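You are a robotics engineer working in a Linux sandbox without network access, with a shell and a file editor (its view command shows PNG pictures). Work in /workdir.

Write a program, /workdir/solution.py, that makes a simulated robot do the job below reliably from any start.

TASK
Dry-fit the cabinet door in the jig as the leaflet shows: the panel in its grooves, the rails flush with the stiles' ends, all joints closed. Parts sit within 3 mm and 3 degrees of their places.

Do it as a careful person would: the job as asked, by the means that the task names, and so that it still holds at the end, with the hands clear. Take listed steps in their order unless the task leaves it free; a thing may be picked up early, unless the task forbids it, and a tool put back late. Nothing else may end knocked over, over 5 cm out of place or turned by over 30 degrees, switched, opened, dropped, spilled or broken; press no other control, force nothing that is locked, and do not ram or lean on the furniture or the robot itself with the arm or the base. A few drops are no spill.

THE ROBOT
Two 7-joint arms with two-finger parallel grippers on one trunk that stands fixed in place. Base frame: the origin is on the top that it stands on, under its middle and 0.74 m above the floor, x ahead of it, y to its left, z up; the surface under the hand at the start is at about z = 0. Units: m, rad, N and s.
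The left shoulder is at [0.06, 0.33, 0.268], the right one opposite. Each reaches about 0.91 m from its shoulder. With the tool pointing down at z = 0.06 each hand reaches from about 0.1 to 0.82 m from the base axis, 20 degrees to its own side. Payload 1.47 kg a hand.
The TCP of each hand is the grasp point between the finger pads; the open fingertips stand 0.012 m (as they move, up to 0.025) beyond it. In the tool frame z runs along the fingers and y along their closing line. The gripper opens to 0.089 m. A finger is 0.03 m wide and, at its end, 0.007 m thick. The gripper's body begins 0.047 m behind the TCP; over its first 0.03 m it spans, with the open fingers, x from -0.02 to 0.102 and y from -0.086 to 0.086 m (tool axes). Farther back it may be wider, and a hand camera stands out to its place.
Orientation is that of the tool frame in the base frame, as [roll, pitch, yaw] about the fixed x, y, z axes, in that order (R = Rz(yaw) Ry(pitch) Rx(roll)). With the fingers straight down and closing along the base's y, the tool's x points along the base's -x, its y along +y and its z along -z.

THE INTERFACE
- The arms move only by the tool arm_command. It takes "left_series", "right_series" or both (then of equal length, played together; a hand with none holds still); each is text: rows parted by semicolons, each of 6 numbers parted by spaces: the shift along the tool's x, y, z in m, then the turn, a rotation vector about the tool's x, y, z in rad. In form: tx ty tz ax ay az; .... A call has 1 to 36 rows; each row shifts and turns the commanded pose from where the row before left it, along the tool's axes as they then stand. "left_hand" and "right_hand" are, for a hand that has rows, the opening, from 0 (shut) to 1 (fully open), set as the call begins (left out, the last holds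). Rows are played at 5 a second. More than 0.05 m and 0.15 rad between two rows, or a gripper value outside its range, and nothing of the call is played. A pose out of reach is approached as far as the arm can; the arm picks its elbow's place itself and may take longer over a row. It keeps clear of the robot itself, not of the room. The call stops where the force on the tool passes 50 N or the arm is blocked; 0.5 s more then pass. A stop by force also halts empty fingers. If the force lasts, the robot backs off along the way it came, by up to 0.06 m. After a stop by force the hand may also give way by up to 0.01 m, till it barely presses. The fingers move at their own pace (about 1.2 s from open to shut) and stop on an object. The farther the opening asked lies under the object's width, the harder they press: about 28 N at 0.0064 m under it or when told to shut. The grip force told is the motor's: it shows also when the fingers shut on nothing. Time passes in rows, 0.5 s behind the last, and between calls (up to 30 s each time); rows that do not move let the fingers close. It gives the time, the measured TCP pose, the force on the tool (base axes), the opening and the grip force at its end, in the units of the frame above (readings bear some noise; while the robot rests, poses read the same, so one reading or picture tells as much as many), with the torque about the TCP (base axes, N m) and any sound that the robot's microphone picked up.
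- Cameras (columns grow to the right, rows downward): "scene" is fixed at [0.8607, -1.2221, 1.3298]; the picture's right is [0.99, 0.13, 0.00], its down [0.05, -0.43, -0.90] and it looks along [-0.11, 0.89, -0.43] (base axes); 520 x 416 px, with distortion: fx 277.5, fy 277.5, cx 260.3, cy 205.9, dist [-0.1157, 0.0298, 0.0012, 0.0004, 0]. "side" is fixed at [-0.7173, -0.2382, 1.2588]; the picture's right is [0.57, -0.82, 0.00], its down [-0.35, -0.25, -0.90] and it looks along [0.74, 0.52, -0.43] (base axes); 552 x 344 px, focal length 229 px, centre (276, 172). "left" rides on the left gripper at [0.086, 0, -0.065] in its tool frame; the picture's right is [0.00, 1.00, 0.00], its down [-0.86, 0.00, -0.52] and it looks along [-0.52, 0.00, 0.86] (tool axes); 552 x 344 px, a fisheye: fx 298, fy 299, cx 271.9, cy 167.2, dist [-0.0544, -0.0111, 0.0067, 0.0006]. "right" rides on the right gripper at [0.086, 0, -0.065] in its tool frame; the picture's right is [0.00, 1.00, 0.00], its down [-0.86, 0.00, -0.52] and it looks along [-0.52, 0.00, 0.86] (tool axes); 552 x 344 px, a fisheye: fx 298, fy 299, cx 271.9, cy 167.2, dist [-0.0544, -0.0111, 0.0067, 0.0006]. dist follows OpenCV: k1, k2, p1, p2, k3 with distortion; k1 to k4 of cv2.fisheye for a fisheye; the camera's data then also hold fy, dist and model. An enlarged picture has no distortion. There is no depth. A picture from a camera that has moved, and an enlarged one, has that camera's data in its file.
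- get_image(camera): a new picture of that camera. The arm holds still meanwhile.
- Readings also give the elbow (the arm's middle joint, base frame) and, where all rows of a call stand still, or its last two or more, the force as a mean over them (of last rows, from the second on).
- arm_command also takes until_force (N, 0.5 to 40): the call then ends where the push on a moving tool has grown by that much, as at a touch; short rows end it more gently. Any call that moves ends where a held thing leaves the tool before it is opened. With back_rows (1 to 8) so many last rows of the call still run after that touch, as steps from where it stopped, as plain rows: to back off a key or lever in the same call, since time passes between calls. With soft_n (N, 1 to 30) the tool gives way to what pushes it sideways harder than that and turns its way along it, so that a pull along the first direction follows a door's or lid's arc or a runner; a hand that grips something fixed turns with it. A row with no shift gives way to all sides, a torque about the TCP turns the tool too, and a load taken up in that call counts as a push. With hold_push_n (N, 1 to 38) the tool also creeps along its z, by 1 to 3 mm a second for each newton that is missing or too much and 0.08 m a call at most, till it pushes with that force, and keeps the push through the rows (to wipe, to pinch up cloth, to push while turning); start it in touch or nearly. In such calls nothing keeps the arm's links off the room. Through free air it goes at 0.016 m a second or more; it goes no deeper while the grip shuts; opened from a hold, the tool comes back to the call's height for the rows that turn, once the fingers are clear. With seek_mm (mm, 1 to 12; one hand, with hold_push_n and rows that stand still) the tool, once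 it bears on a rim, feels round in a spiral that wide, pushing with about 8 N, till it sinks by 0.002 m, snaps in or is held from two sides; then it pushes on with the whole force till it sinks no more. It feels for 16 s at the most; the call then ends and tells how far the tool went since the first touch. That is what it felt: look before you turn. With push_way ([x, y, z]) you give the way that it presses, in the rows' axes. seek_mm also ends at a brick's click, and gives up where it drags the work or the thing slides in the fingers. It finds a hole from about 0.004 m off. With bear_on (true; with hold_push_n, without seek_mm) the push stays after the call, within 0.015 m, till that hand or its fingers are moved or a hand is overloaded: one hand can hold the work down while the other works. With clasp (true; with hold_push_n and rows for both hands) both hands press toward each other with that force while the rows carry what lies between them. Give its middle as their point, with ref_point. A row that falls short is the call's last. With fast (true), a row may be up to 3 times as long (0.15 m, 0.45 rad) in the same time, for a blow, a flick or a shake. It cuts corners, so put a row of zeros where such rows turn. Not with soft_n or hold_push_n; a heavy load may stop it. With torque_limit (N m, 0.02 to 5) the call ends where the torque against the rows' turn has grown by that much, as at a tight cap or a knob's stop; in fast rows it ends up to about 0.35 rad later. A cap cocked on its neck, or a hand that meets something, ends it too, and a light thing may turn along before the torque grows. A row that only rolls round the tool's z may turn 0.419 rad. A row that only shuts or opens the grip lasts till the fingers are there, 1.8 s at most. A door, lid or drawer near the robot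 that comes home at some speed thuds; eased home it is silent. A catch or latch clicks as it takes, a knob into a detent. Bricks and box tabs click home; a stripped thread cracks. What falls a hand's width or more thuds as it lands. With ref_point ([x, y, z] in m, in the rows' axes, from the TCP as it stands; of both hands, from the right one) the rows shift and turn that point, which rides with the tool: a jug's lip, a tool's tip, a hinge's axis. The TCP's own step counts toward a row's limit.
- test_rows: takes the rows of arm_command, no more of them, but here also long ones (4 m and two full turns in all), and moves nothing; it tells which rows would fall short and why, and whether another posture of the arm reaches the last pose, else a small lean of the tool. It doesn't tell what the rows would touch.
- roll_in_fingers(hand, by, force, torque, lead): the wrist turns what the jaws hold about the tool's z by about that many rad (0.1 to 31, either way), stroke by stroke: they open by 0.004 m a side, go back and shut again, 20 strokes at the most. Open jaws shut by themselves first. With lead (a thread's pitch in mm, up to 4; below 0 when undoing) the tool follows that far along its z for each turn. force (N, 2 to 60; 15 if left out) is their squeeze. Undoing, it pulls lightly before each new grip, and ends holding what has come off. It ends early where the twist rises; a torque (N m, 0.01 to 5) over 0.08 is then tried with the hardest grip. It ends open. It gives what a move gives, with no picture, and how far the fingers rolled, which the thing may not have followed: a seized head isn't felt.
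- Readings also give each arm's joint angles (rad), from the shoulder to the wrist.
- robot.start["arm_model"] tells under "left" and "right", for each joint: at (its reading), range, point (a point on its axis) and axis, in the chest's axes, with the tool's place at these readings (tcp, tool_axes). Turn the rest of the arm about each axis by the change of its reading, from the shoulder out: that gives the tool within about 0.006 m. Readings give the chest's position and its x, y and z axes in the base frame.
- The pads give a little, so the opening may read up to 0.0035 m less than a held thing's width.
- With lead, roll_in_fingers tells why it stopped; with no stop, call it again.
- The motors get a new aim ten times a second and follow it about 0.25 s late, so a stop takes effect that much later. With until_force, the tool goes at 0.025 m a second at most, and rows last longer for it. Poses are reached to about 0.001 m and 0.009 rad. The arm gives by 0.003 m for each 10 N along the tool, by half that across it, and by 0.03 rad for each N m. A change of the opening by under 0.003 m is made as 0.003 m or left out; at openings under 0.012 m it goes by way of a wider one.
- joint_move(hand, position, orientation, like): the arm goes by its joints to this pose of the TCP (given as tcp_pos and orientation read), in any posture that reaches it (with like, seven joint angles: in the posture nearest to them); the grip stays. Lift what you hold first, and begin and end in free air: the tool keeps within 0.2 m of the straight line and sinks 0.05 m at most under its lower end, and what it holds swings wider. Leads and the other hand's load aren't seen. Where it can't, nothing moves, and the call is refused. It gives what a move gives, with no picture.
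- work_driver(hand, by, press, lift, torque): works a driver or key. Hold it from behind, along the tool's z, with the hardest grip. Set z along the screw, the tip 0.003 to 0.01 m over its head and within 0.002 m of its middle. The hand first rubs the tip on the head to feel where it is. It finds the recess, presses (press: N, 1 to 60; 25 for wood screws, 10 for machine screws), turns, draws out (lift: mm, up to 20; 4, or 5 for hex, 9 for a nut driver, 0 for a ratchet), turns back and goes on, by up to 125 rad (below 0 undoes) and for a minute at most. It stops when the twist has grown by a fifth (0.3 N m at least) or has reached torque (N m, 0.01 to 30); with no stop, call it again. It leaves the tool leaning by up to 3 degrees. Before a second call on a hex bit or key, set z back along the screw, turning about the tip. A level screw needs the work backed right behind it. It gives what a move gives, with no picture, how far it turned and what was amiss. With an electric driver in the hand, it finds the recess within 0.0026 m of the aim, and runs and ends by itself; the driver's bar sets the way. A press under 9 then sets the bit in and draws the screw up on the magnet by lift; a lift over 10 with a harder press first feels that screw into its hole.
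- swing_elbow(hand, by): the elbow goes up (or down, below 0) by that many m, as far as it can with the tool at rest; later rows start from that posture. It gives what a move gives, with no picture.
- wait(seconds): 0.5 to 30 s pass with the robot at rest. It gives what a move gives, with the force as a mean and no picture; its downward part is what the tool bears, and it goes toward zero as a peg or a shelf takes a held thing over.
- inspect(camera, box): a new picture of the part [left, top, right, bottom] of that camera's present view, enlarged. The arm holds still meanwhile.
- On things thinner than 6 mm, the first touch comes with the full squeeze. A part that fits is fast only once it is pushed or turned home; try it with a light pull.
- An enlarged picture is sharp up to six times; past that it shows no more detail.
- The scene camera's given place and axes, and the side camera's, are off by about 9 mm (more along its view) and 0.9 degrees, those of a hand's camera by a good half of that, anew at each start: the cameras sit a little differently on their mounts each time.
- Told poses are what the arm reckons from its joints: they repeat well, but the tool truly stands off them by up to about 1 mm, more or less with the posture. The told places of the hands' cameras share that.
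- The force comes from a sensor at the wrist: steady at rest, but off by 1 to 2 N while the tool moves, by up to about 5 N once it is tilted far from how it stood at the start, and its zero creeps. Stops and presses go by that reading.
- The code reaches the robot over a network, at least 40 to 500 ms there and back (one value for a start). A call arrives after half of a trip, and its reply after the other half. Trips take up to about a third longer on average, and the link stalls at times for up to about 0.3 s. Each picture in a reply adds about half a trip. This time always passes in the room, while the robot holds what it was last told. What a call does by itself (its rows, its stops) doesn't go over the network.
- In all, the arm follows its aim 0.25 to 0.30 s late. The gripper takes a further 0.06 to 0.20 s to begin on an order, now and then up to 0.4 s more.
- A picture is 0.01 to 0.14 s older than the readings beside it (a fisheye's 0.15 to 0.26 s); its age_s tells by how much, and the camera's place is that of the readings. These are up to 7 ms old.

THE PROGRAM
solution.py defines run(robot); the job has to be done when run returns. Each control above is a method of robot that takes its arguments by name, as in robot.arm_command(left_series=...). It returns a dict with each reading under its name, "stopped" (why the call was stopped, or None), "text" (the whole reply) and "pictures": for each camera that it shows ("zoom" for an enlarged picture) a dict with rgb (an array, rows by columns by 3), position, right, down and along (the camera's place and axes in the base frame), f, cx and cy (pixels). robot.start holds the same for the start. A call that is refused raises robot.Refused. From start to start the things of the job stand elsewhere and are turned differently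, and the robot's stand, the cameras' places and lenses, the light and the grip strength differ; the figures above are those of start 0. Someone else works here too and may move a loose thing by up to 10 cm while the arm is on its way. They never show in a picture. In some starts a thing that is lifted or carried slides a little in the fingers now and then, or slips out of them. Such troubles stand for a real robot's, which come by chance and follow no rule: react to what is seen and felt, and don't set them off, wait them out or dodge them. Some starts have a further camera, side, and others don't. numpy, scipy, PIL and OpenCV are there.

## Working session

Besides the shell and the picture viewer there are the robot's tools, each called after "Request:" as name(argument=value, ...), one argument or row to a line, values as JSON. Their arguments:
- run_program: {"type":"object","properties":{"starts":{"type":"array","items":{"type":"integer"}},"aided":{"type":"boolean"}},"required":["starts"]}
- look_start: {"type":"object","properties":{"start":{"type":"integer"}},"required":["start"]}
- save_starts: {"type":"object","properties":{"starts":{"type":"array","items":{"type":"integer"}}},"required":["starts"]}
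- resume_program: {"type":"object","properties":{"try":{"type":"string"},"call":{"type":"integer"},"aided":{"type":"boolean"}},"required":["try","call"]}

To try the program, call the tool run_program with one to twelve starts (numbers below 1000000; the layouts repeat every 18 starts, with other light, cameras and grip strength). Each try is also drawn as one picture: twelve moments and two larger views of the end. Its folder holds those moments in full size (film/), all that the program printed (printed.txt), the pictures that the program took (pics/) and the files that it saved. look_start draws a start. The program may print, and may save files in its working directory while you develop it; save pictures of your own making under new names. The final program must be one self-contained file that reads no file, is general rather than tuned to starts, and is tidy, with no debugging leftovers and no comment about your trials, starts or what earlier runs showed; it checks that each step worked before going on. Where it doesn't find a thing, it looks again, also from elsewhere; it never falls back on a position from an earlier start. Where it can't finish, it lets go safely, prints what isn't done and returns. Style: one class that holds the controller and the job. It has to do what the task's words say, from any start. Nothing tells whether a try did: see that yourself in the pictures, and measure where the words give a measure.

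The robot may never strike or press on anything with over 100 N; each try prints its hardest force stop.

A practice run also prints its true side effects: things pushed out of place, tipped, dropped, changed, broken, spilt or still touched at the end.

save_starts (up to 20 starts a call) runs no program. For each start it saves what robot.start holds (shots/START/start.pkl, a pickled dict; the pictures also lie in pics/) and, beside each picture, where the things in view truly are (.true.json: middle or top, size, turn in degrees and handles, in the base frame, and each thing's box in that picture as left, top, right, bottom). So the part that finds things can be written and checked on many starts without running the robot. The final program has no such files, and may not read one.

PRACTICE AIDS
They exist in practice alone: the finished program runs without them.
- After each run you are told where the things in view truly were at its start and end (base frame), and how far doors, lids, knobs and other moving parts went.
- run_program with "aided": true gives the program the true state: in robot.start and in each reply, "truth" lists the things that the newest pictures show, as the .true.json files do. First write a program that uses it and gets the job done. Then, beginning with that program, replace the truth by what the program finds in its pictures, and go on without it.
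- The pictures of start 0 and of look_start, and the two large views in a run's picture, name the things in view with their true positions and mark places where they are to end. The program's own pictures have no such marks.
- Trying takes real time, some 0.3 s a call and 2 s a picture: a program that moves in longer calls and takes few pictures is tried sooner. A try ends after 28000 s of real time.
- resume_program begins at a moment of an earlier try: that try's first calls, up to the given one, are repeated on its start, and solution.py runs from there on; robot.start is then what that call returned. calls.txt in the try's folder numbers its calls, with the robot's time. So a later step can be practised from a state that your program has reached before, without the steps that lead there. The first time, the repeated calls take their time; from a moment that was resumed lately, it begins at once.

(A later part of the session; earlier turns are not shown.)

```bash
cd /workdir && ls src dev runs && wc -l src/*.py
```

```text
dev:
arm_nodes.npy
base0.py
coll.py
collect1.py
collect2.py
collect3.py
ctl.py
ctl2.py
esc.py
fake.py
fitarm.py
fitjig.py
kin.py
lay.py
meas.py
mont.py
off.py
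pk.py
py
sil.py
stub.py
t_esc.py
t_esc2.py
t_fake.py
t_find.py
tri.py
vis.py
watch.py

runs:
002_start0
003_start0
004_start0
005_start0
005_start1
005_start13
005_start2
005_start4
005_start6
006_start13
006_start3
008_start0
008_start11
008_start13
008_start14
008_start15
008_start3
008_start6
009_start14
010_start14
011_start14
012_start14
013_start14
016_start14
016_start37
016_start5
017_start14
018_start0
018_start12
019_start1
019_start11
019_start13
019_start2
019_start3
019_start5
019_start7
019_start9
020_start10
020_start14
020_start15
020_start16
020_start17
020_start4
020_start41
020_start6
020_start8
021_start12

src:
00_head.py
10_shape.py
20_arm.py
30_look.py
40_fit.py
45_find.py
70_job.py
   66 src/00_head.py
  121 src/10_shape.py
  381 src/20_arm.py
   36 src/30_look.py
  172 src/40_fit.py
  127 src/45_find.py
   96 src/70_job.py
  999 total
```

```bash
cd /workdir && cat src/00_head.py src/10_shape.py
```

```text
"""Dry-fit a cabinet door upright in its jig: bottom stile, two rails, panel, top stile.

Poses are 4 x 4 matrices in the base frame. Lengths are in m; shapes are drawn up in mm.
"""
import itertools
from functools import partial
from types import SimpleNamespace as Record

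import cv2
import numpy as np
from scipy.spatial import ConvexHull
from scipy.spatial.distance import cdist
from scipy.spatial.transform import Rotation


def frame(shift=(0, 0, 0), turn=(0, 0, 0)):
    """Pose from a shift and a turn, given as a rotation vector or matrix."""
    pose = np.eye(4)
    pose[:3, :3] = turn if np.ndim(turn) == 2 else Rotation.from_rotvec(turn).as_matrix()
    pose[:3, 3] = shift
    return pose


def motion(pose):
    """Shift and rotation vector of a pose, or of a stack of poses."""
    turn = Rotation.from_matrix(pose[..., :3, :3]).as_rotvec()
    return np.concatenate([pose[..., :3, 3], turn], -1)


def moved(pose, points):
    """Points carried by a pose, or by each of a stack of poses."""
    return points @ np.swapaxes(pose[..., :3, :3], -1, -2) + pose[..., None, :3, 3]


def length(vectors):
    return np.sqrt(np.einsum('...i,...i', vectors, vectors))


def unit(vectors):
    return vectors / (length(vectors)[..., None] + 1e-12)


inverse = np.linalg.inv


class DoorFitter:
    OTHER = {'left': 'right', 'right': 'left'}
    DOWN = np.diag([-1.0, 1, -1])
    SHEET = frame([0, -0.0965, 0.007], [-np.pi / 6, 0, 0])
    # How far a fit may shift and turn a thing on the bench, and a camera on its mount.
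    ON_BENCH = [0.01, 0.01, 0, 0, 0, 0.05]
    LOOSE = [0.005, 0.005, 0.005, 0.1, 0.1, 0.1]
    ON_MOUNT = [0.006, 0.006, 0.012, 0.012, 0.012, 0.012]

    def __init__(self, robot):
        self.robot, self.state = robot, robot.start
        self.random = np.random.default_rng(0)
        self.hand_shapes = {}
        self.arms = {hand: self.build_arm(hand) for hand in self.OTHER}
        self.jig = Record(name='jig', shape=self.jig_shape(), pose=None)
        self.wall = Record(name='rod over the left arm', shape=self.room_shape(), pose=None)
        self.leaflet = Record(name='leaflet', shape=self.leaflet_shape(), pose=None)
        self.door_height = 0.11
        self.boards = {hand: Record(shape=shape, pose=None) for hand, shape in zip(('right', 'left'), self.board_shapes())}
        self.stile, self.rail, self.panel = self.part_kinds()
        self.loose, self.fitted = [], []
    # ------------------------------------------------------------------ shapes

    @staticmethod
    def prism(outline, axis, low, high):
        """The two end faces of a convex outline drawn out along an axis."""
        return np.array([np.insert(np.array(outline, float), axis, end, axis=1) for end in (low, high)]) / 1000

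    def block(self, x0, x1, y0, y1, z0, z1):
        return self.prism([(x0, y0), (x1, y0), (x1, y1), (x0, y1)], 2, z0, z1)

    def shape(self, prisms, step=0.004):
        """A solid of prisms: its faces' planes and points along its sharp edges, with their directions."""
        planes = [np.unique(ConvexHull(p.reshape(-1, 3)).equations.round(7), axis=0) for p in prisms]
        points, ways = [], []
        for ends in prisms:
            for a, b in [*zip(*ends), *zip(ends.reshape(-1, 3), np.roll(ends, 1, 1).reshape(-1, 3))]:
                count = max(1, round(length(b - a) / step))
                points += list(np.linspace(a, b, 2 * count + 1)[1::2])
                ways += [unit(b - a)] * count
        shape = Record(planes=planes, corners=np.vstack([p.reshape(-1, 3) for p in prisms]))
        points, ways = np.array(points), np.array(ways)
        across = unit(np.cross(ways, [0.53, 0.61, 0.59]))
        angles = np.linspace(0, 2 * np.pi, 72, endpoint=False)[:, None, None]
        ring = points + 2e-4 * (np.cos(angles) * across + np.sin(angles) * np.cross(ways, across))
        filled = (self.depth(shape, ring) < 1e-6).mean(0)
        sharp = (np.abs(filled - 0.5) > 0.03) & (filled < 0.97)
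        shape.points, shape.ways = points[sharp], ways[sharp]
        shape.low, shape.high = shape.corners.min(0), shape.corners.max(0)
        return shape

    @staticmethod
    def depth(shape, points):
        """How far points lie outside a shape, at least; negative inside."""
        flat = points.reshape(-1, 3).T
        return np.min([(p[:, :3] @ flat + p[:, 3:]).max(0) for p in shape.planes], 0).reshape(points.shape[:-1])

    @staticmethod
    def hidden(thing, eye, points):
        """Which points the thing hides from the eye."""
        local = moved(inverse(thing.pose), np.vstack([eye, points]))
        hidden = np.zeros(len(points), bool)
        for planes in thing.shape.planes:
            rate = planes[:, :3] @ (local[1:] - local[0]).T + 1e-12
            cut = -(planes[:, :3] @ local[0] + planes[:, 3] + 2e-4)[:, None] / rate
            hidden |= np.where(rate < 0, cut, 0).max(0) < np.where(rate > 0, cut, 1).min(0)
        return hidden

    def jig_shape(self):
        """Steel plate, wooden base, two end posts and four cheeks; x runs along the door."""
        prisms = [self.block(-145, 145, -70, 70, 0, 8), self.block(-145, 145, -50, 50, 8, 20)]
        for a in (1, -1):
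            post = np.array([(121, 20), (145, 20), (145, 110), (125, 110), (121, 102)])
            cheek = np.array([(10, 20), (40, 20), (40, 50), (13, 50), (10, 45.7)])
            prisms.append(self.prism(post * [a, 1], 1, -19, 19))
            prisms += [self.prism(cheek * [b, 1], 0, 50 * a, 110 * a) for b in (1, -1)]
        return self.shape(prisms, 0.006)

    def board_shapes(self):
        """The two boards on which the parts were laid out; their slots run along x."""
        signs = (1, -1)
        cleats = [self.block(70 * a, 110 * a, y * b, (y + 9) * b, 9, 21) for a in signs for b in signs for y in (14.5, 46.5)]
        strips = [self.block(-90, 90, y * b, (y + 11.5) * b, 9, 23) for b in signs for y in (29.5, 49)]
        return (self.shape([self.block(-130, 130, -75, 75, 0, 9), *cleats], 0.006),
                self.shape([self.block(-95, 95, -85, 85, 0, 9), *strips], 0.006))

    def part_kinds(self):
        """The door's parts about their middles, standing as in the jig. A stile's groove is up, a rail's toward -x."""
        tenons = [(3.1, 45), (1.8, 47.3), (-1.8, 47.3), (-3.1, 45), (-3.1, -45), (-1.8, -47.3), (1.8, -47.3), (3.1, -45)]
        stile = [self.block(-120, 120, -9.5, 9.5, -28.5, 18.5)]
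        rail = [self.block(-18.5, 28.5, -9.5, 9.5, -37.5, 37.5), self.prism(tenons, 0, -18.5, 28.5)]
        for b in (1, -1):
            stile.append(self.block(-120, 120, 3.55 * b, 9.5 * b, 18.5, 28.5))
            rail.append(self.block(-28.5, -18.5, 3.55 * b, 9.5 * b, -37.5, 37.5))
        panel = [self.block(-71.7, 71.7, -2.7, 2.7, -46.7, 46.7)]
        same, about_x, about_y, about_z = [frame(turn=turn) for turn in np.pi * np.eye(4, 3, -1)]
        kinds = []
        for name, prisms, size, alike, turned in (('stile', stile, (240, 19, 57), [same, about_z], [same, about_x]),
                                                  ('rail', rail, (57, 19, 75), [same, about_x], [same, about_z]),
                                                  ('panel', panel, (144, 6, 94), [same, about_x, about_y, about_z], [same])):
            shape, size = self.shape(prisms), np.array(size) / 1000
            marks = [np.linspace(-half, half, 2 * int(half / 0.016) + 3)[1::2] for half in shape.high]
            shape.filling = np.array(list(itertools.product(*marks)))
            kinds.append(Record(name=name, shape=shape, size=size, alike=alike, turned=turned))
        return kinds

    def room_shape(self):
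        """The bench top ahead of the stud, and the rod with its plate on that stud, from the stud's foot."""
        ring = [(8.6 * np.cos(a), 460 + 8.6 * np.sin(a)) for a in np.arange(4) * np.pi / 2]
        shape = self.shape([self.block(100, 702, -1080, 133, -1, 0), self.block(-25, 25, -1, 4, 420, 500),
                            self.prism(ring, 1, -374, 0)], 0.012)
        real = np.abs(shape.points[:, 0] - 0.1) > 1e-4
        shape.points, shape.ways = shape.points[real], shape.ways[real]
        return shape

    def leaflet_shape(self):
        """The sheet, leaning back toward +y, with its two printed frames."""
        blocks = [self.block(-209, 209, 0, 1, 0, 299), self.block(-200, 200, -0.4, 0, 7.5, 137.5),
                  self.block(-200, 200, -0.4, 0, 138.5, 268)]
        return self.shape([moved(self.SHEET, block) for block in blocks], 0.012)

    @staticmethod
    def fingertip(opening):
        """How far the fingertips stand beyond the TCP: the fingers swing on parallel links."""
        return np.sqrt(0.055 ** 2 - (opening / 2 - 0.009) ** 2) - 0.030

    def hand_shape(self, opening):
        """Fingers, their links, the gripper's body and the camera, in the tool frame."""
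        key = round(opening * 500)
        if key not in self.hand_shapes:
            tip = 1000 * self.fingertip(opening)
            finger = np.array([(0, 0), (7, 0), (33, -56), (33, -68), (0, -68)]) + [key, tip]
            prisms = [self.prism(finger * [a, 1], 0, -15.5, 15.5) for a in (1, -1)]
            prisms += [self.block(-20, 20, -key / 2 - 64, key / 2 + 64, -90, -45),
                       self.block(-40, 40, -52, 52, -200, -77), self.block(40, 103, -20, 20, -120, -46),
                       self.block(-75, -40, -25, 25, -125, -77)]
            self.hand_shapes[key] = self.shape(prisms, 0.005)
        return self.hand_shapes[key]

    def hand(self, hand):
        return Record(shape=self.hand_shape(self.state[hand + '_grip_width']), pose=self.tool(hand))
```

```bash
cd /workdir && cat src/20_arm.py src/30_look.py
```

```text
    # ------------------------------------------------------------------ arms

    # Joint ranges that keep well off the stops and keep the hand off its own forearm.
    LOW = np.array([-2.5, -1.7, -2.5, 0.6, -2.3, 0.0, -2.75])
    HIGH = np.array([2.5, 1.7, 2.5, 2.65, 2.3, 2.55, 2.75])
    # Each link is the hull of a few balls (x, y, z, radius): right arm, all joints at zero.
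    LINKS = [[(0, 75, 270, 50), (0, 73, 375, 50), (0, 0, 385, 47)],
             [(0, 0, 440, 43), (0, 0, 498, 42), (47, 35, 564, 38), (53, -40, 560, 41)],
             [(53, -73, 560, 40), (-26, -72, 646, 39), (-25, 0, 642, 43), (-25, 0, 715, 43)],
             [(-25, 0, 745, 42), (-25, -50, 830, 32), (-25, -53, 903, 37)],
             [(-25, 25, 903, 37), (-25, -20, 903, 37), (-101, 0, 893, 38), (-101, 0, 960, 40)],
             [(-101, 0, 1000, 40), (-101, 0, 1080, 40)]]
    # Fingers and camera as balls in the tool frame.
    HAND = [(0, 57, -60, 32), (0, -57, -60, 32), (0, 50, -20, 24), (0, -50, -20, 24), (0, 40, 5, 22),
            (0, -40, 5, 22), (0, 0, 5, 24), (88, 0, -68, 26), (60, 0, -100, 18), (-45, 0, -90, 30)]

    def build_arm(self, hand):
        """Screw axes and collision balls of an arm, with all its joints at zero."""
        told = self.robot.start['arm_model'][hand]
        undo, screws = frame([0, 0, 0.268]), []
        for point, axis, angle in zip(told['point'], unit(np.array(told['axis'])), told['at']):
            point, axis = moved(undo, np.array([point]))[0], undo[:3, :3] @ axis
            screw = np.zeros((4, 4))
            screw[:3] = np.c_[np.cross(np.eye(3), axis), np.cross(point, axis)]
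            screws.append(screw)
            undo = frame(point, -axis * angle) @ frame(-point) @ undo
        axes = Rotation.from_matrix(np.transpose(told['tool_axes'])).as_matrix()
        tool = undo @ frame(told['tcp'], axes)
        side = 1 if hand == 'left' else -1
        foot = np.array([0.06, 0.33 * side, 0])
        balls = []
        for corners in self.LINKS:
            corners = np.array(corners) / 1000 * [1, -side, 1, 1] + np.r_[foot, 0]
            between = [np.linspace(a, b, int(length(a - b) / 0.025) + 2)[1:-1]
                       for a, b in itertools.combinations(corners, 2)]
            balls.append(np.vstack([corners, *between]))
        return Record(hand=hand, screws=np.array(screws), tool=tool, foot=foot, balls=balls,
                      elbow=foot + [[0.0525, 0, 0.561]], load=None, mount=Record(pose=np.eye(4)))

    def joints(self, hand):
        return np.array(self.state[hand + '_joint angles'])

    def tool(self, hand):
        turn = Rotation.from_euler('xyz', self.state[hand + '_orientation']).as_matrix()
        return frame(self.state[hand + '_tcp_pos'], turn)

    def links(self, hand, postures):
        """How each link is displaced from the zero posture: [posture, link, 4, 4]."""
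        screws, angles = self.arms[hand].screws, np.atleast_2d(postures)[..., None, None]
        links = np.eye(4) + np.sin(angles) * screws + (1 - np.cos(angles)) * (screws @ screws)
        for i in range(1, 7):
            links[:, i] = links[:, i - 1] @ links[:, i]
        return links

    def forward(self, hand, postures):
        """Tool poses and Jacobians, with turns weighted by 0.3 m."""
        arm, links = self.arms[hand], self.links(hand, postures)
        tools = links[:, 6] @ arm.tool
        axes = np.einsum('bnij,nj->bni', links[..., :3, :3], arm.screws[:, [2, 0, 1], [1, 2, 0]])
        shifts = np.einsum('bnij,nj->bni', links[..., :3, :3], arm.screws[:, :3, 3])
        shifts += np.cross(axes, tools[:, None, :3, 3] - links[..., :3, 3])
        return tools, np.concatenate([shifts, 0.3 * axes], 2).transpose(0, 2, 1)

    def elbow_height(self, hand, postures):
        return moved(self.links(hand, postures)[:, 2], self.arms[hand].elbow)[:, 0, 2]

    def swivel(self, hand, postures):
        """The joint motion that leaves the tool at rest, the elbow's rise along it, the arm's ease."""
        _, gains, ways = np.linalg.svd(self.forward(hand, postures)[1])
        way = ways[:, 6]
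        rise = (self.elbow_height(hand, postures + 1e-3 * way) - self.elbow_height(hand, postures - 1e-3 * way)) / 2e-3
        return way, rise, gains[:, 5]

    def reach(self, hand, postures, tools, rounds):
        """Bring postures to tool poses by the least joint motion, as the rows do."""
        for _ in range(rounds):
            now, jacobian = self.forward(hand, postures)
            turn = motion(tools @ inverse(now))[:, 3:]
            miss = np.c_[(tools - now)[:, :3, 3], 0.3 * turn]
            across = jacobian.transpose(0, 2, 1)
            step = (across @ np.linalg.solve(jacobian @ across + 2e-5 * np.eye(6), miss[..., None]))[..., 0]
            postures = postures + step / np.maximum(1, length(step) / 0.5)[:, None]
        return postures, length(miss)

    def predict(self, hand, posture, tools):
        """The postures that rows through these tool poses lead to; None if one is out of reach."""
        postures = [posture[None]]
        for tool in tools:
            posture, miss = self.reach(hand, postures[-1], tool, 4)
            if miss[0] > 0.002:
                return None
            postures.append(posture)
        return np.vstack(postures)

    def body(self, hand, postures):
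        """The balls' middles [posture, link, ball, 3] and radii [link, ball]. The last link is the hand with its load."""
        arm, links = self.arms[hand], self.links(hand, postures)
        grip = np.array(self.HAND) / 1000
        if arm.load:
            middles = moved(arm.load.in_hand, arm.load.shape.filling)
            grip = np.r_[grip, np.c_[middles, np.full(len(middles), 0.02)]]
        balls = np.array([np.resize(some, (32, 4)) for some in [*arm.balls, grip]])
        return moved(np.concatenate([links[:, 1:], links[:, 6:] @ arm.tool], 1), balls[..., :3]), balls[..., 3]

    @staticmethod
    def box(low, high, pose=np.eye(4), rounding=0.0):
        low, high = np.array(low), np.array(high)
        return Record(into=inverse(pose @ frame((low + high) / 2)), half=(high - low) / 2, rounding=rounding)

    @staticmethod
    def distance(box, points):
        out = np.abs(points @ box.into[:3, :3].T + box.into[:3, 3]) - box.half
        deepest = np.maximum(np.maximum(out[..., 0], out[..., 1]), out[..., 2])
        return length(np.maximum(out, 0)) + np.minimum(deepest, 0) - box.rounding

    def gaps(self, hand, postures, low=False, other=None):
        """Room between each link and each obstacle: [posture, pair].

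        Gaps count for more near the shoulder, where a link strays less from its plan. Unless low,
        the hand has to stay above the work. other is the other arm's posture, by default its present one.
        """
        peer, foot = self.OTHER[hand], self.arms[hand].foot
        middles, radii = self.body(hand, postures)
        centres = middles.mean(2)
        sizes = (length(middles[0] - centres[0, :, None]) + radii).max(1)
        peer_middles, peer_radii = self.body(peer, self.joints(peer) if other is None else other)

        def to_peer(points):
            apart = cdist(points.reshape(-1, 3), peer_middles.reshape(-1, 3)) - peer_radii.ravel()
            return apart.min(1).reshape(points.shape[:-1])

        boxes = [self.box(foot, foot + [0, 0, 0.3], rounding=0.1), *self.work_space(), *self.fixtures()]
        gaps = []
        for distance in [*(partial(self.distance, box) for box in boxes), to_peer]:
            near = np.nonzero(distance(centres) - sizes < 0.06)
            gaps.append(np.full(centres.shape[:2], 0.06))
            gaps[-1][near] = (distance(middles[near]) - radii[near[1]]).min(1, initial=0.06)
        gaps = np.stack(gaps, 2)
        gaps[:, :4, 0] = 1
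        if low:
            gaps[:, 5:, 1:3] = 1
            gaps[:, 5:, -2] = gaps[:, 6, -1] = 1
        gaps[:, 0] *= 5
        gaps[:, 1] *= 1.5
        return gaps.reshape(len(gaps), -1)

    def strain(self, hand, postures, **where):
        """Terms that grow as a posture nears an obstacle, a joint stop or a singularity."""
        postures = np.atleast_2d(postures)
        gaps = self.gaps(hand, postures, **where)
        tight = np.maximum(1 - gaps / 0.06, 0) ** 2 + 3 * np.maximum(1 - gaps / 0.02, 0) ** 2
        over = np.maximum(np.maximum(self.LOW - postures, postures - self.HIGH) + 0.15, 0)
        stiff = np.maximum(0.06 - self.swivel(hand, postures)[2], 0)
        return np.c_[12 * tight, 8 * over, 60 * stiff]

    def allowed(self, hand, postures):
        """Which postures are in range, with the left elbow ahead of the rod and no shoulder beyond the leaflet's corner."""
        turns = np.linspace(self.joints(hand), postures, 7)[1:].reshape(-1, 7)
        shoulder = self.arms[hand].balls[0][:1]
        room = self.distance(self.fixtures()[-1], moved(self.links(hand, turns)[:, 0], shoulder[:, :3])) - shoulder[0, 3]
        return (np.all((postures > self.LOW) & (postures < self.HIGH), 1) & (room.reshape(6, -1).min(0) > 0.003)
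                & ((postures[:, 1] > 0.05) | (hand == 'right')))

    def posture_for(self, hand, tool, **where):
        """The easiest posture that holds the tool at this pose, with its cost; (None, inf) if none does."""
        arm = self.arms[hand]
        wrist = tool[:3, 3] - 0.25 * tool[:3, 2] - arm.foot - [0, 0, 0.268]
        if length(wrist) > 0.71:
            return None, np.inf
        sense = arm.screws[0, 1, 0]
        bearing = np.arctan2(wrist[1], wrist[0]) * sense
        seeds = np.array([[bearing + a, 0.4 + 0.3 * abs(a), -a, 1.6, 0.4 * a, 1.3, 0]
                          for a in np.linspace(-1.6, 1.6, 17)])
        local = inverse(self.forward(hand, seeds)[0]) @ tool
        roll = np.arctan2(local[:, 1, 0] - local[:, 0, 1], local[:, 0, 0] + local[:, 1, 1])
        seeds[:, 6] = roll * np.sign(arm.screws[6, [2, 0, 1], [1, 2, 0]] @ arm.tool[:3, 2])
        postures, miss = self.reach(hand, seeds, tool, 12)
        postures[:, 6] = (postures[:, 6] + np.pi) % (2 * np.pi) - np.pi
        postures = postures[(miss < 5e-4) & self.allowed(hand, postures)]
        if len(postures):
            postures = postures[self.gaps(hand, postures, **where).min(1) > 0.018]
        if not len(postures):
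            return None, np.inf
        cost = length(self.strain(hand, postures, **where)) + 1.5 * postures[:, 2] ** 2
        return postures[cost.argmin()], cost.min()

    def posture_before(self, hand, tools, **where):
        """The posture at the first of these poses from which rows lead down through the rest, and its cost."""
        posture, cost = self.posture_for(hand, tools[-1], low=True, **where)
        way = None if posture is None else self.predict(hand, posture, self.line(tools[::-1]))
        if way is None or not self.allowed(hand, way).all():
            return None, np.inf
        if min(self.gaps(hand, way, low=True, **where).min(), self.gaps(hand, way[-1], **where).min()) < 0.012:
            return None, np.inf
        return way[-1], cost + length(self.strain(hand, way, low=True, **where)).max()

    # ------------------------------------------------------------------ planning

    @staticmethod
    def spaced(path, step):
        """The same path through joint space, with evenly spaced nodes."""
        path = np.asarray(path)
        run = np.r_[0, np.cumsum(length(np.diff(path, axis=0) * [1, 1.5, 1, 1, 0.6, 0.6, 0.4]))]
        marks = np.linspace(0, run[-1], int(run[-1] / step) + 2)
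        return np.transpose([np.interp(marks, run, angles) for angles in path.T])

    def explore(self, hand, start, goal):
        """A free path between two postures: trees grow from both till they meet."""
        trees = []
        for root in (start, goal):
            nodes = [root]
            while self.gaps(hand, nodes[-1]).min() < 0.02 and len(nodes) < 25:
                tries = nodes[-1] + self.random.normal(0, 0.012, (60, 7))
                nodes.append(tries[length(self.strain(hand, tries)).argmin()])
            trees.append(Record(nodes=nodes, parents=list(range(-1, len(nodes) - 1))))

        def grow(tree, aim, need):
            last = length((np.array(tree.nodes) - aim) * [1, 1.5, 0.8, 0.8, 0.3, 0.3, 0.1]).argmin()
            line = self.spaced([tree.nodes[last], aim], 0.05)[1:]
            for piece in np.array_split(line, (len(line) + 3) // 4):
                if self.gaps(hand, piece).min() < need:
                    return False
                tree.nodes.append(piece[-1])
                tree.parents.append(last)
                last = len(tree.nodes) - 1
            return True

        def branch(tree, node):
            return (branch(tree, tree.parents[node]) if tree.parents[node] >= 0 else []) + [tree.nodes[node]]

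        for attempt in range(6000):
            need = max(0.015 - attempt * 4e-6, 0.003)
            one, other = trees[attempt % 2], trees[1 - attempt % 2]
            count = len(one.nodes)
            if attempt:
                near = one.nodes[self.random.integers(count)]
                aim = near + self.random.uniform(0, 0.5) * (other.nodes[0] - near) + self.random.normal(0, 0.6, 7)
                grow(one, np.clip(aim, self.LOW + 0.3, self.HIGH - 0.3), need)
            if (len(one.nodes) > count or not attempt) and grow(other, one.nodes[-1], need):
                return np.array(branch(trees[0], -1) + branch(trees[1], -1)[::-1])
        raise RuntimeError(f'the {hand} arm has no free way')

    def ease(self, hand, path, rounds):
        """Pull a path short, away from obstacles, and into motions that rows and elbow swings can make."""
        def terms(paths):
            steps = np.diff(paths, axis=1).reshape(-1, 7)
            middles = (paths[:, 1:] + paths[:, :-1]).reshape(-1, 7) / 2
            way, rise, _ = self.swivel(hand, middles)
            swing = way * (np.sum(way * steps, 1) * (1.5 + 25 * np.exp(-(rise / 0.03) ** 2)))[:, None]
            strain = self.strain(hand, middles) * np.sqrt(length(steps) ** 2 + 1e-4)[:, None]
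            return np.c_[steps * [1, 1.5, 1, 1, 0.6, 0.6, 0.4], swing, strain].reshape(len(paths), len(path) - 1, -1)

        for turn in range(rounds):
            path = self.spaced(path, 0.12) if turn % 5 == 0 else path
            count = len(path)
            if count < 3:
                break
            nudged = np.tile(path, (15, 1, 1))
            for k in range(14):
                nudged[k, k // 7::2, k % 7] += 1e-4
            values = terms(nudged)
            slopes = ((values[:14] - values[14]) / 1e-4).transpose(1, 0, 2)
            curve, pull = np.zeros((7 * count, 7 * count)), np.zeros(7 * count)
            for i, slope in enumerate(slopes):
                slope, span = np.roll(slope, 7 * (i % 2), 0), slice(7 * i, 7 * i + 14)
                curve[span, span] += slope @ slope.T
                pull[span] += slope @ values[14, i]
            tries = np.tile(path, (7, 1, 1))
            for trial, damping in zip(tries, (0.03, 0.2, 1, 5, 30, 300)):
                step = np.linalg.solve(curve[7:-7, 7:-7] + damping * np.eye(7 * count - 14), pull[7:-7])
                trial[1:-1] -= step.reshape(-1, 7) / max(1, np.abs(step).max() / 0.2)
            costs = (terms(tries) ** 2).sum((1, 2))
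            path = tries[costs.argmin()]
            if costs.min() > 0.997 * costs[-1]:
                break
        return self.spaced(path, 0.06)

    def plan(self, hand, goal):
        """A path to a posture: the straight one where that is well clear."""
        path = self.spaced([self.joints(hand), goal], 0.06)
        expected = self.predict(hand, path[0], self.forward(hand, path[1:])[0])
        if expected is None or length(expected[-1] - goal) > 0.5 or self.gaps(hand, expected).min() < 0.045:
            return self.ease(hand, self.explore(hand, path[0], goal), 80)
        return expected

    # ------------------------------------------------------------------ moving

    @staticmethod
    def line(poses, step=0.03):
        """Poses along straight lines between the given ones, a row apart; the first is left out."""
        out = []
        for a, b in zip(poses, poses[1:]):
            move = motion(inverse(a) @ b)
            count = int(max(length(move[:3]) / step, length(move[3:]) / (4 * step))) + 1
            out += [a @ frame(move[:3] * k / count, move[3:] * k / count) for k in range(1, count + 1)]
        return out

    def play(self, hand, poses, step=0.03, opening=None, **options):
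        """Take the tool from where it stands through the poses. Returns why it stopped early, or None."""
        poses = [self.tool(hand), *poses]
        poses = np.array(poses[:1] + self.line(poses, step))
        rows = motion(inverse(poses[:-1]) @ poses[1:])
        if opening is not None:
            options[hand + '_hand'] = float(np.clip(opening / 0.089, 0, 1))
        for first in range(0, len(rows), 36):
            options[hand + '_series'] = ';'.join(' '.join(f'{v:.6f}' for v in row) for row in rows[first:first + 36])
            self.state = self.robot.arm_command(**options)
            if self.state['stopped']:
                return self.state['stopped']
        return None

    def swing(self, hand, aim):
        """Swing the elbow toward a posture, where its height tells the way."""
        now = self.joints(hand)
        way = self.swivel(hand, now[None])[0][0]
        arc = now + np.linspace(0, way @ (aim - now), 5)[:, None] * way
        arc = self.reach(hand, arc, self.forward(hand, now)[0][0], 3)[0]
        rises = np.diff(self.elbow_height(hand, arc))
        rise = rises[np.cumprod(rises * rises[0] > 0) > 0].sum()
        if abs(rise) > 0.002 and abs(rises[0]) > 0.012 * length(arc[1] - arc[0]):
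            self.state = self.robot.swing_elbow(hand=hand, by=float(rise))

    def travel(self, hand, goal):
        self.follow(hand, self.plan(hand, goal))

    def rejoin(self, hand, path, rounds):
        """Bend the beginning of a path to where the arm truly is."""
        return np.vstack([self.ease(hand, np.vstack([self.joints(hand), path[:35]]), rounds), path[35:]])

    def follow(self, hand, path):
        """Go along a path of postures, in pieces short enough for the elbow to keep to it."""
        least, setbacks, came = 1, 0, [self.tool(hand)]
        for _ in range(200):
            tools, expected = self.forward(hand, path[:60])[0], path[:1]
            for tool in tools[1:]:
                expected = np.r_[expected, self.reach(hand, expected[-1:], tool, 3)[0]]
            room, steps = self.gaps(hand, expected).min(1), np.arange(len(tools))
            stray = length(self.body(hand, expected)[0] - self.body(hand, path[:60])[0])[:, 1].max(1) + 0.001 * steps
            safe = ((stray < 0.4 * room) | (steps <= least)) & (room > min(0.006, room[0] - 5e-4))
            count = np.cumprod(safe).sum() - 1
            if count and not self.play(hand, tools[1:count + 1]):
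                self.swing(hand, path[count])
                if count == len(path) - 1:
                    return
                came += list(tools[1:count + 1])
                least = least + 1 if length(self.joints(hand) - path[0]) < 0.1 else 1
                path = self.rejoin(hand, path[count + 1:], 4)
                continue
            got = length(expected[:count + 1] - self.joints(hand)).argmin()
            came += list(tools[1:got + 1])
            self.play(hand, came[:-8:-1], 0.015)
            came, setbacks = came[:-6] or came[:1], setbacks + 1
            if setbacks > 3:
                break
            path = self.rejoin(hand, path[got:], 60)
        raise RuntimeError(f'the {hand} arm does not get through')

    def fixtures(self):
        """Boxes round what stands near the arms: the camera mast, the room and, last, the leaflet."""
        boxes = [self.box([0, 0, -0.15], [0, 0, 0.59], frame([0, 0, 0.15], [0, -0.274, 0]), 0.02),
                 self.box([-0.11, -0.04, 0.78], [-0.11, 0.04, 0.78], rounding=0.05)]
        if self.wall.pose is not None:
            at = self.wall.pose
            rod = self.box([0, -0.366, 0.46], [0, 0, 0.46], at, 0.009)
            stud = self.box([-0.045, 0.003, 0], [0.045, 0.05, 2], at)
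            lamp = self.box([-0.125, -0.037, 0.45], [0.125, 0.037, 0.73], at @ frame([-0.354, -0.203, 0], [0, 0, 2.065]))
            beyond = [([-0.05, 0.41, 0], [0.05, 2, 2]), ([0, 0.5, 0], [1, 2, 2]), ([-1, -2, 0], [-0.31, 2, 2])]
            boxes += [rod, stud, lamp] + [self.box(low, high, at) for low, high in beyond]
        if self.leaflet.pose is not None:
            boxes.append(self.box([-0.21, 0, 0], [0.21, 0.002, 0.297], self.leaflet.pose @ self.SHEET, 0.009))
        else:
            boxes.append(self.box([0.13, -0.25, 0], [0.33, 0.25, 0.265]))
        return boxes

    def work_space(self):
        """Two boxes that a travelling hand stays out of: the loose parts' and the door's."""
        loose = self.box([0.2, -0.8, -0.1], [0.8, 0.9, 0.11])
        if self.jig.pose is None:
            return [loose, loose]
        return [loose, self.box([-0.125, -0.012, 0], [0.125, 0.012, self.door_height], self.jig.pose)]

    # ------------------------------------------------------------------ looking

    def picture(self, hand, target, half_angle):
        """An enlarged picture from a hand's camera, centred on a point."""
        self.state = self.robot.wait(seconds=0.5)
        x, y, z = moved(inverse(self.tool(hand)), np.array([target]))[0] - [0.086, 0, -0.065]
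        ray = unit(np.array([y, -0.855 * x - 0.518 * z, -0.518 * x + 0.855 * z]))
        middle = [272, 167] + 298 * np.arccos(ray[2]) * unit(ray[:2])
        middle = np.clip(middle, 30, [522, 314])
        half = np.minimum(298 * half_angle, np.minimum(middle, [552, 344] - middle))
        box = [int(v) for v in np.r_[middle - half, middle + half]]
        return self.make_view(hand, self.robot.inspect(camera=hand, box=box)['pictures']['zoom'])

    def look(self, hand, target, offset, half_angle=0.5, upright=False):
        """Look at a point from about target + offset; None if the hand can't get there.

        With upright the camera leads on the far side of the hand, so that views from all round also roll it round.
        """
        target, now = np.array(target, float), self.joints(hand)
        for spread in (0, 0.1, 0.1, 0.15, 0.15, 0.2, 0.2, 0.25, 0.3, 0.3):
            eye = target + offset + self.random.normal(0, spread * length(offset), 3) * [1, 1, 0.4]
            ray = unit(target - eye)
            across = unit(np.cross([1e-3, 0, 1], ray))
            facing = frame(eye, np.c_[np.cross(across, ray), across, ray])
            best, least = None, np.inf
            for roll in np.arange(-3, 5) * np.pi / 4:
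                tool = facing @ frame(turn=[0, 0, roll]) @ frame(turn=[0, 0.33, 0]) @ frame([-0.086, 0, 0.065])
                posture, cost = self.posture_for(hand, tool)
                if posture is not None:
                    cost += 3 * abs(roll) if upright else length(posture - now)
                    best, least = (posture, cost) if cost < least else (best, least)
            if best is not None:
                self.travel(hand, best)
                return self.picture(hand, target, half_angle)
        return None
```

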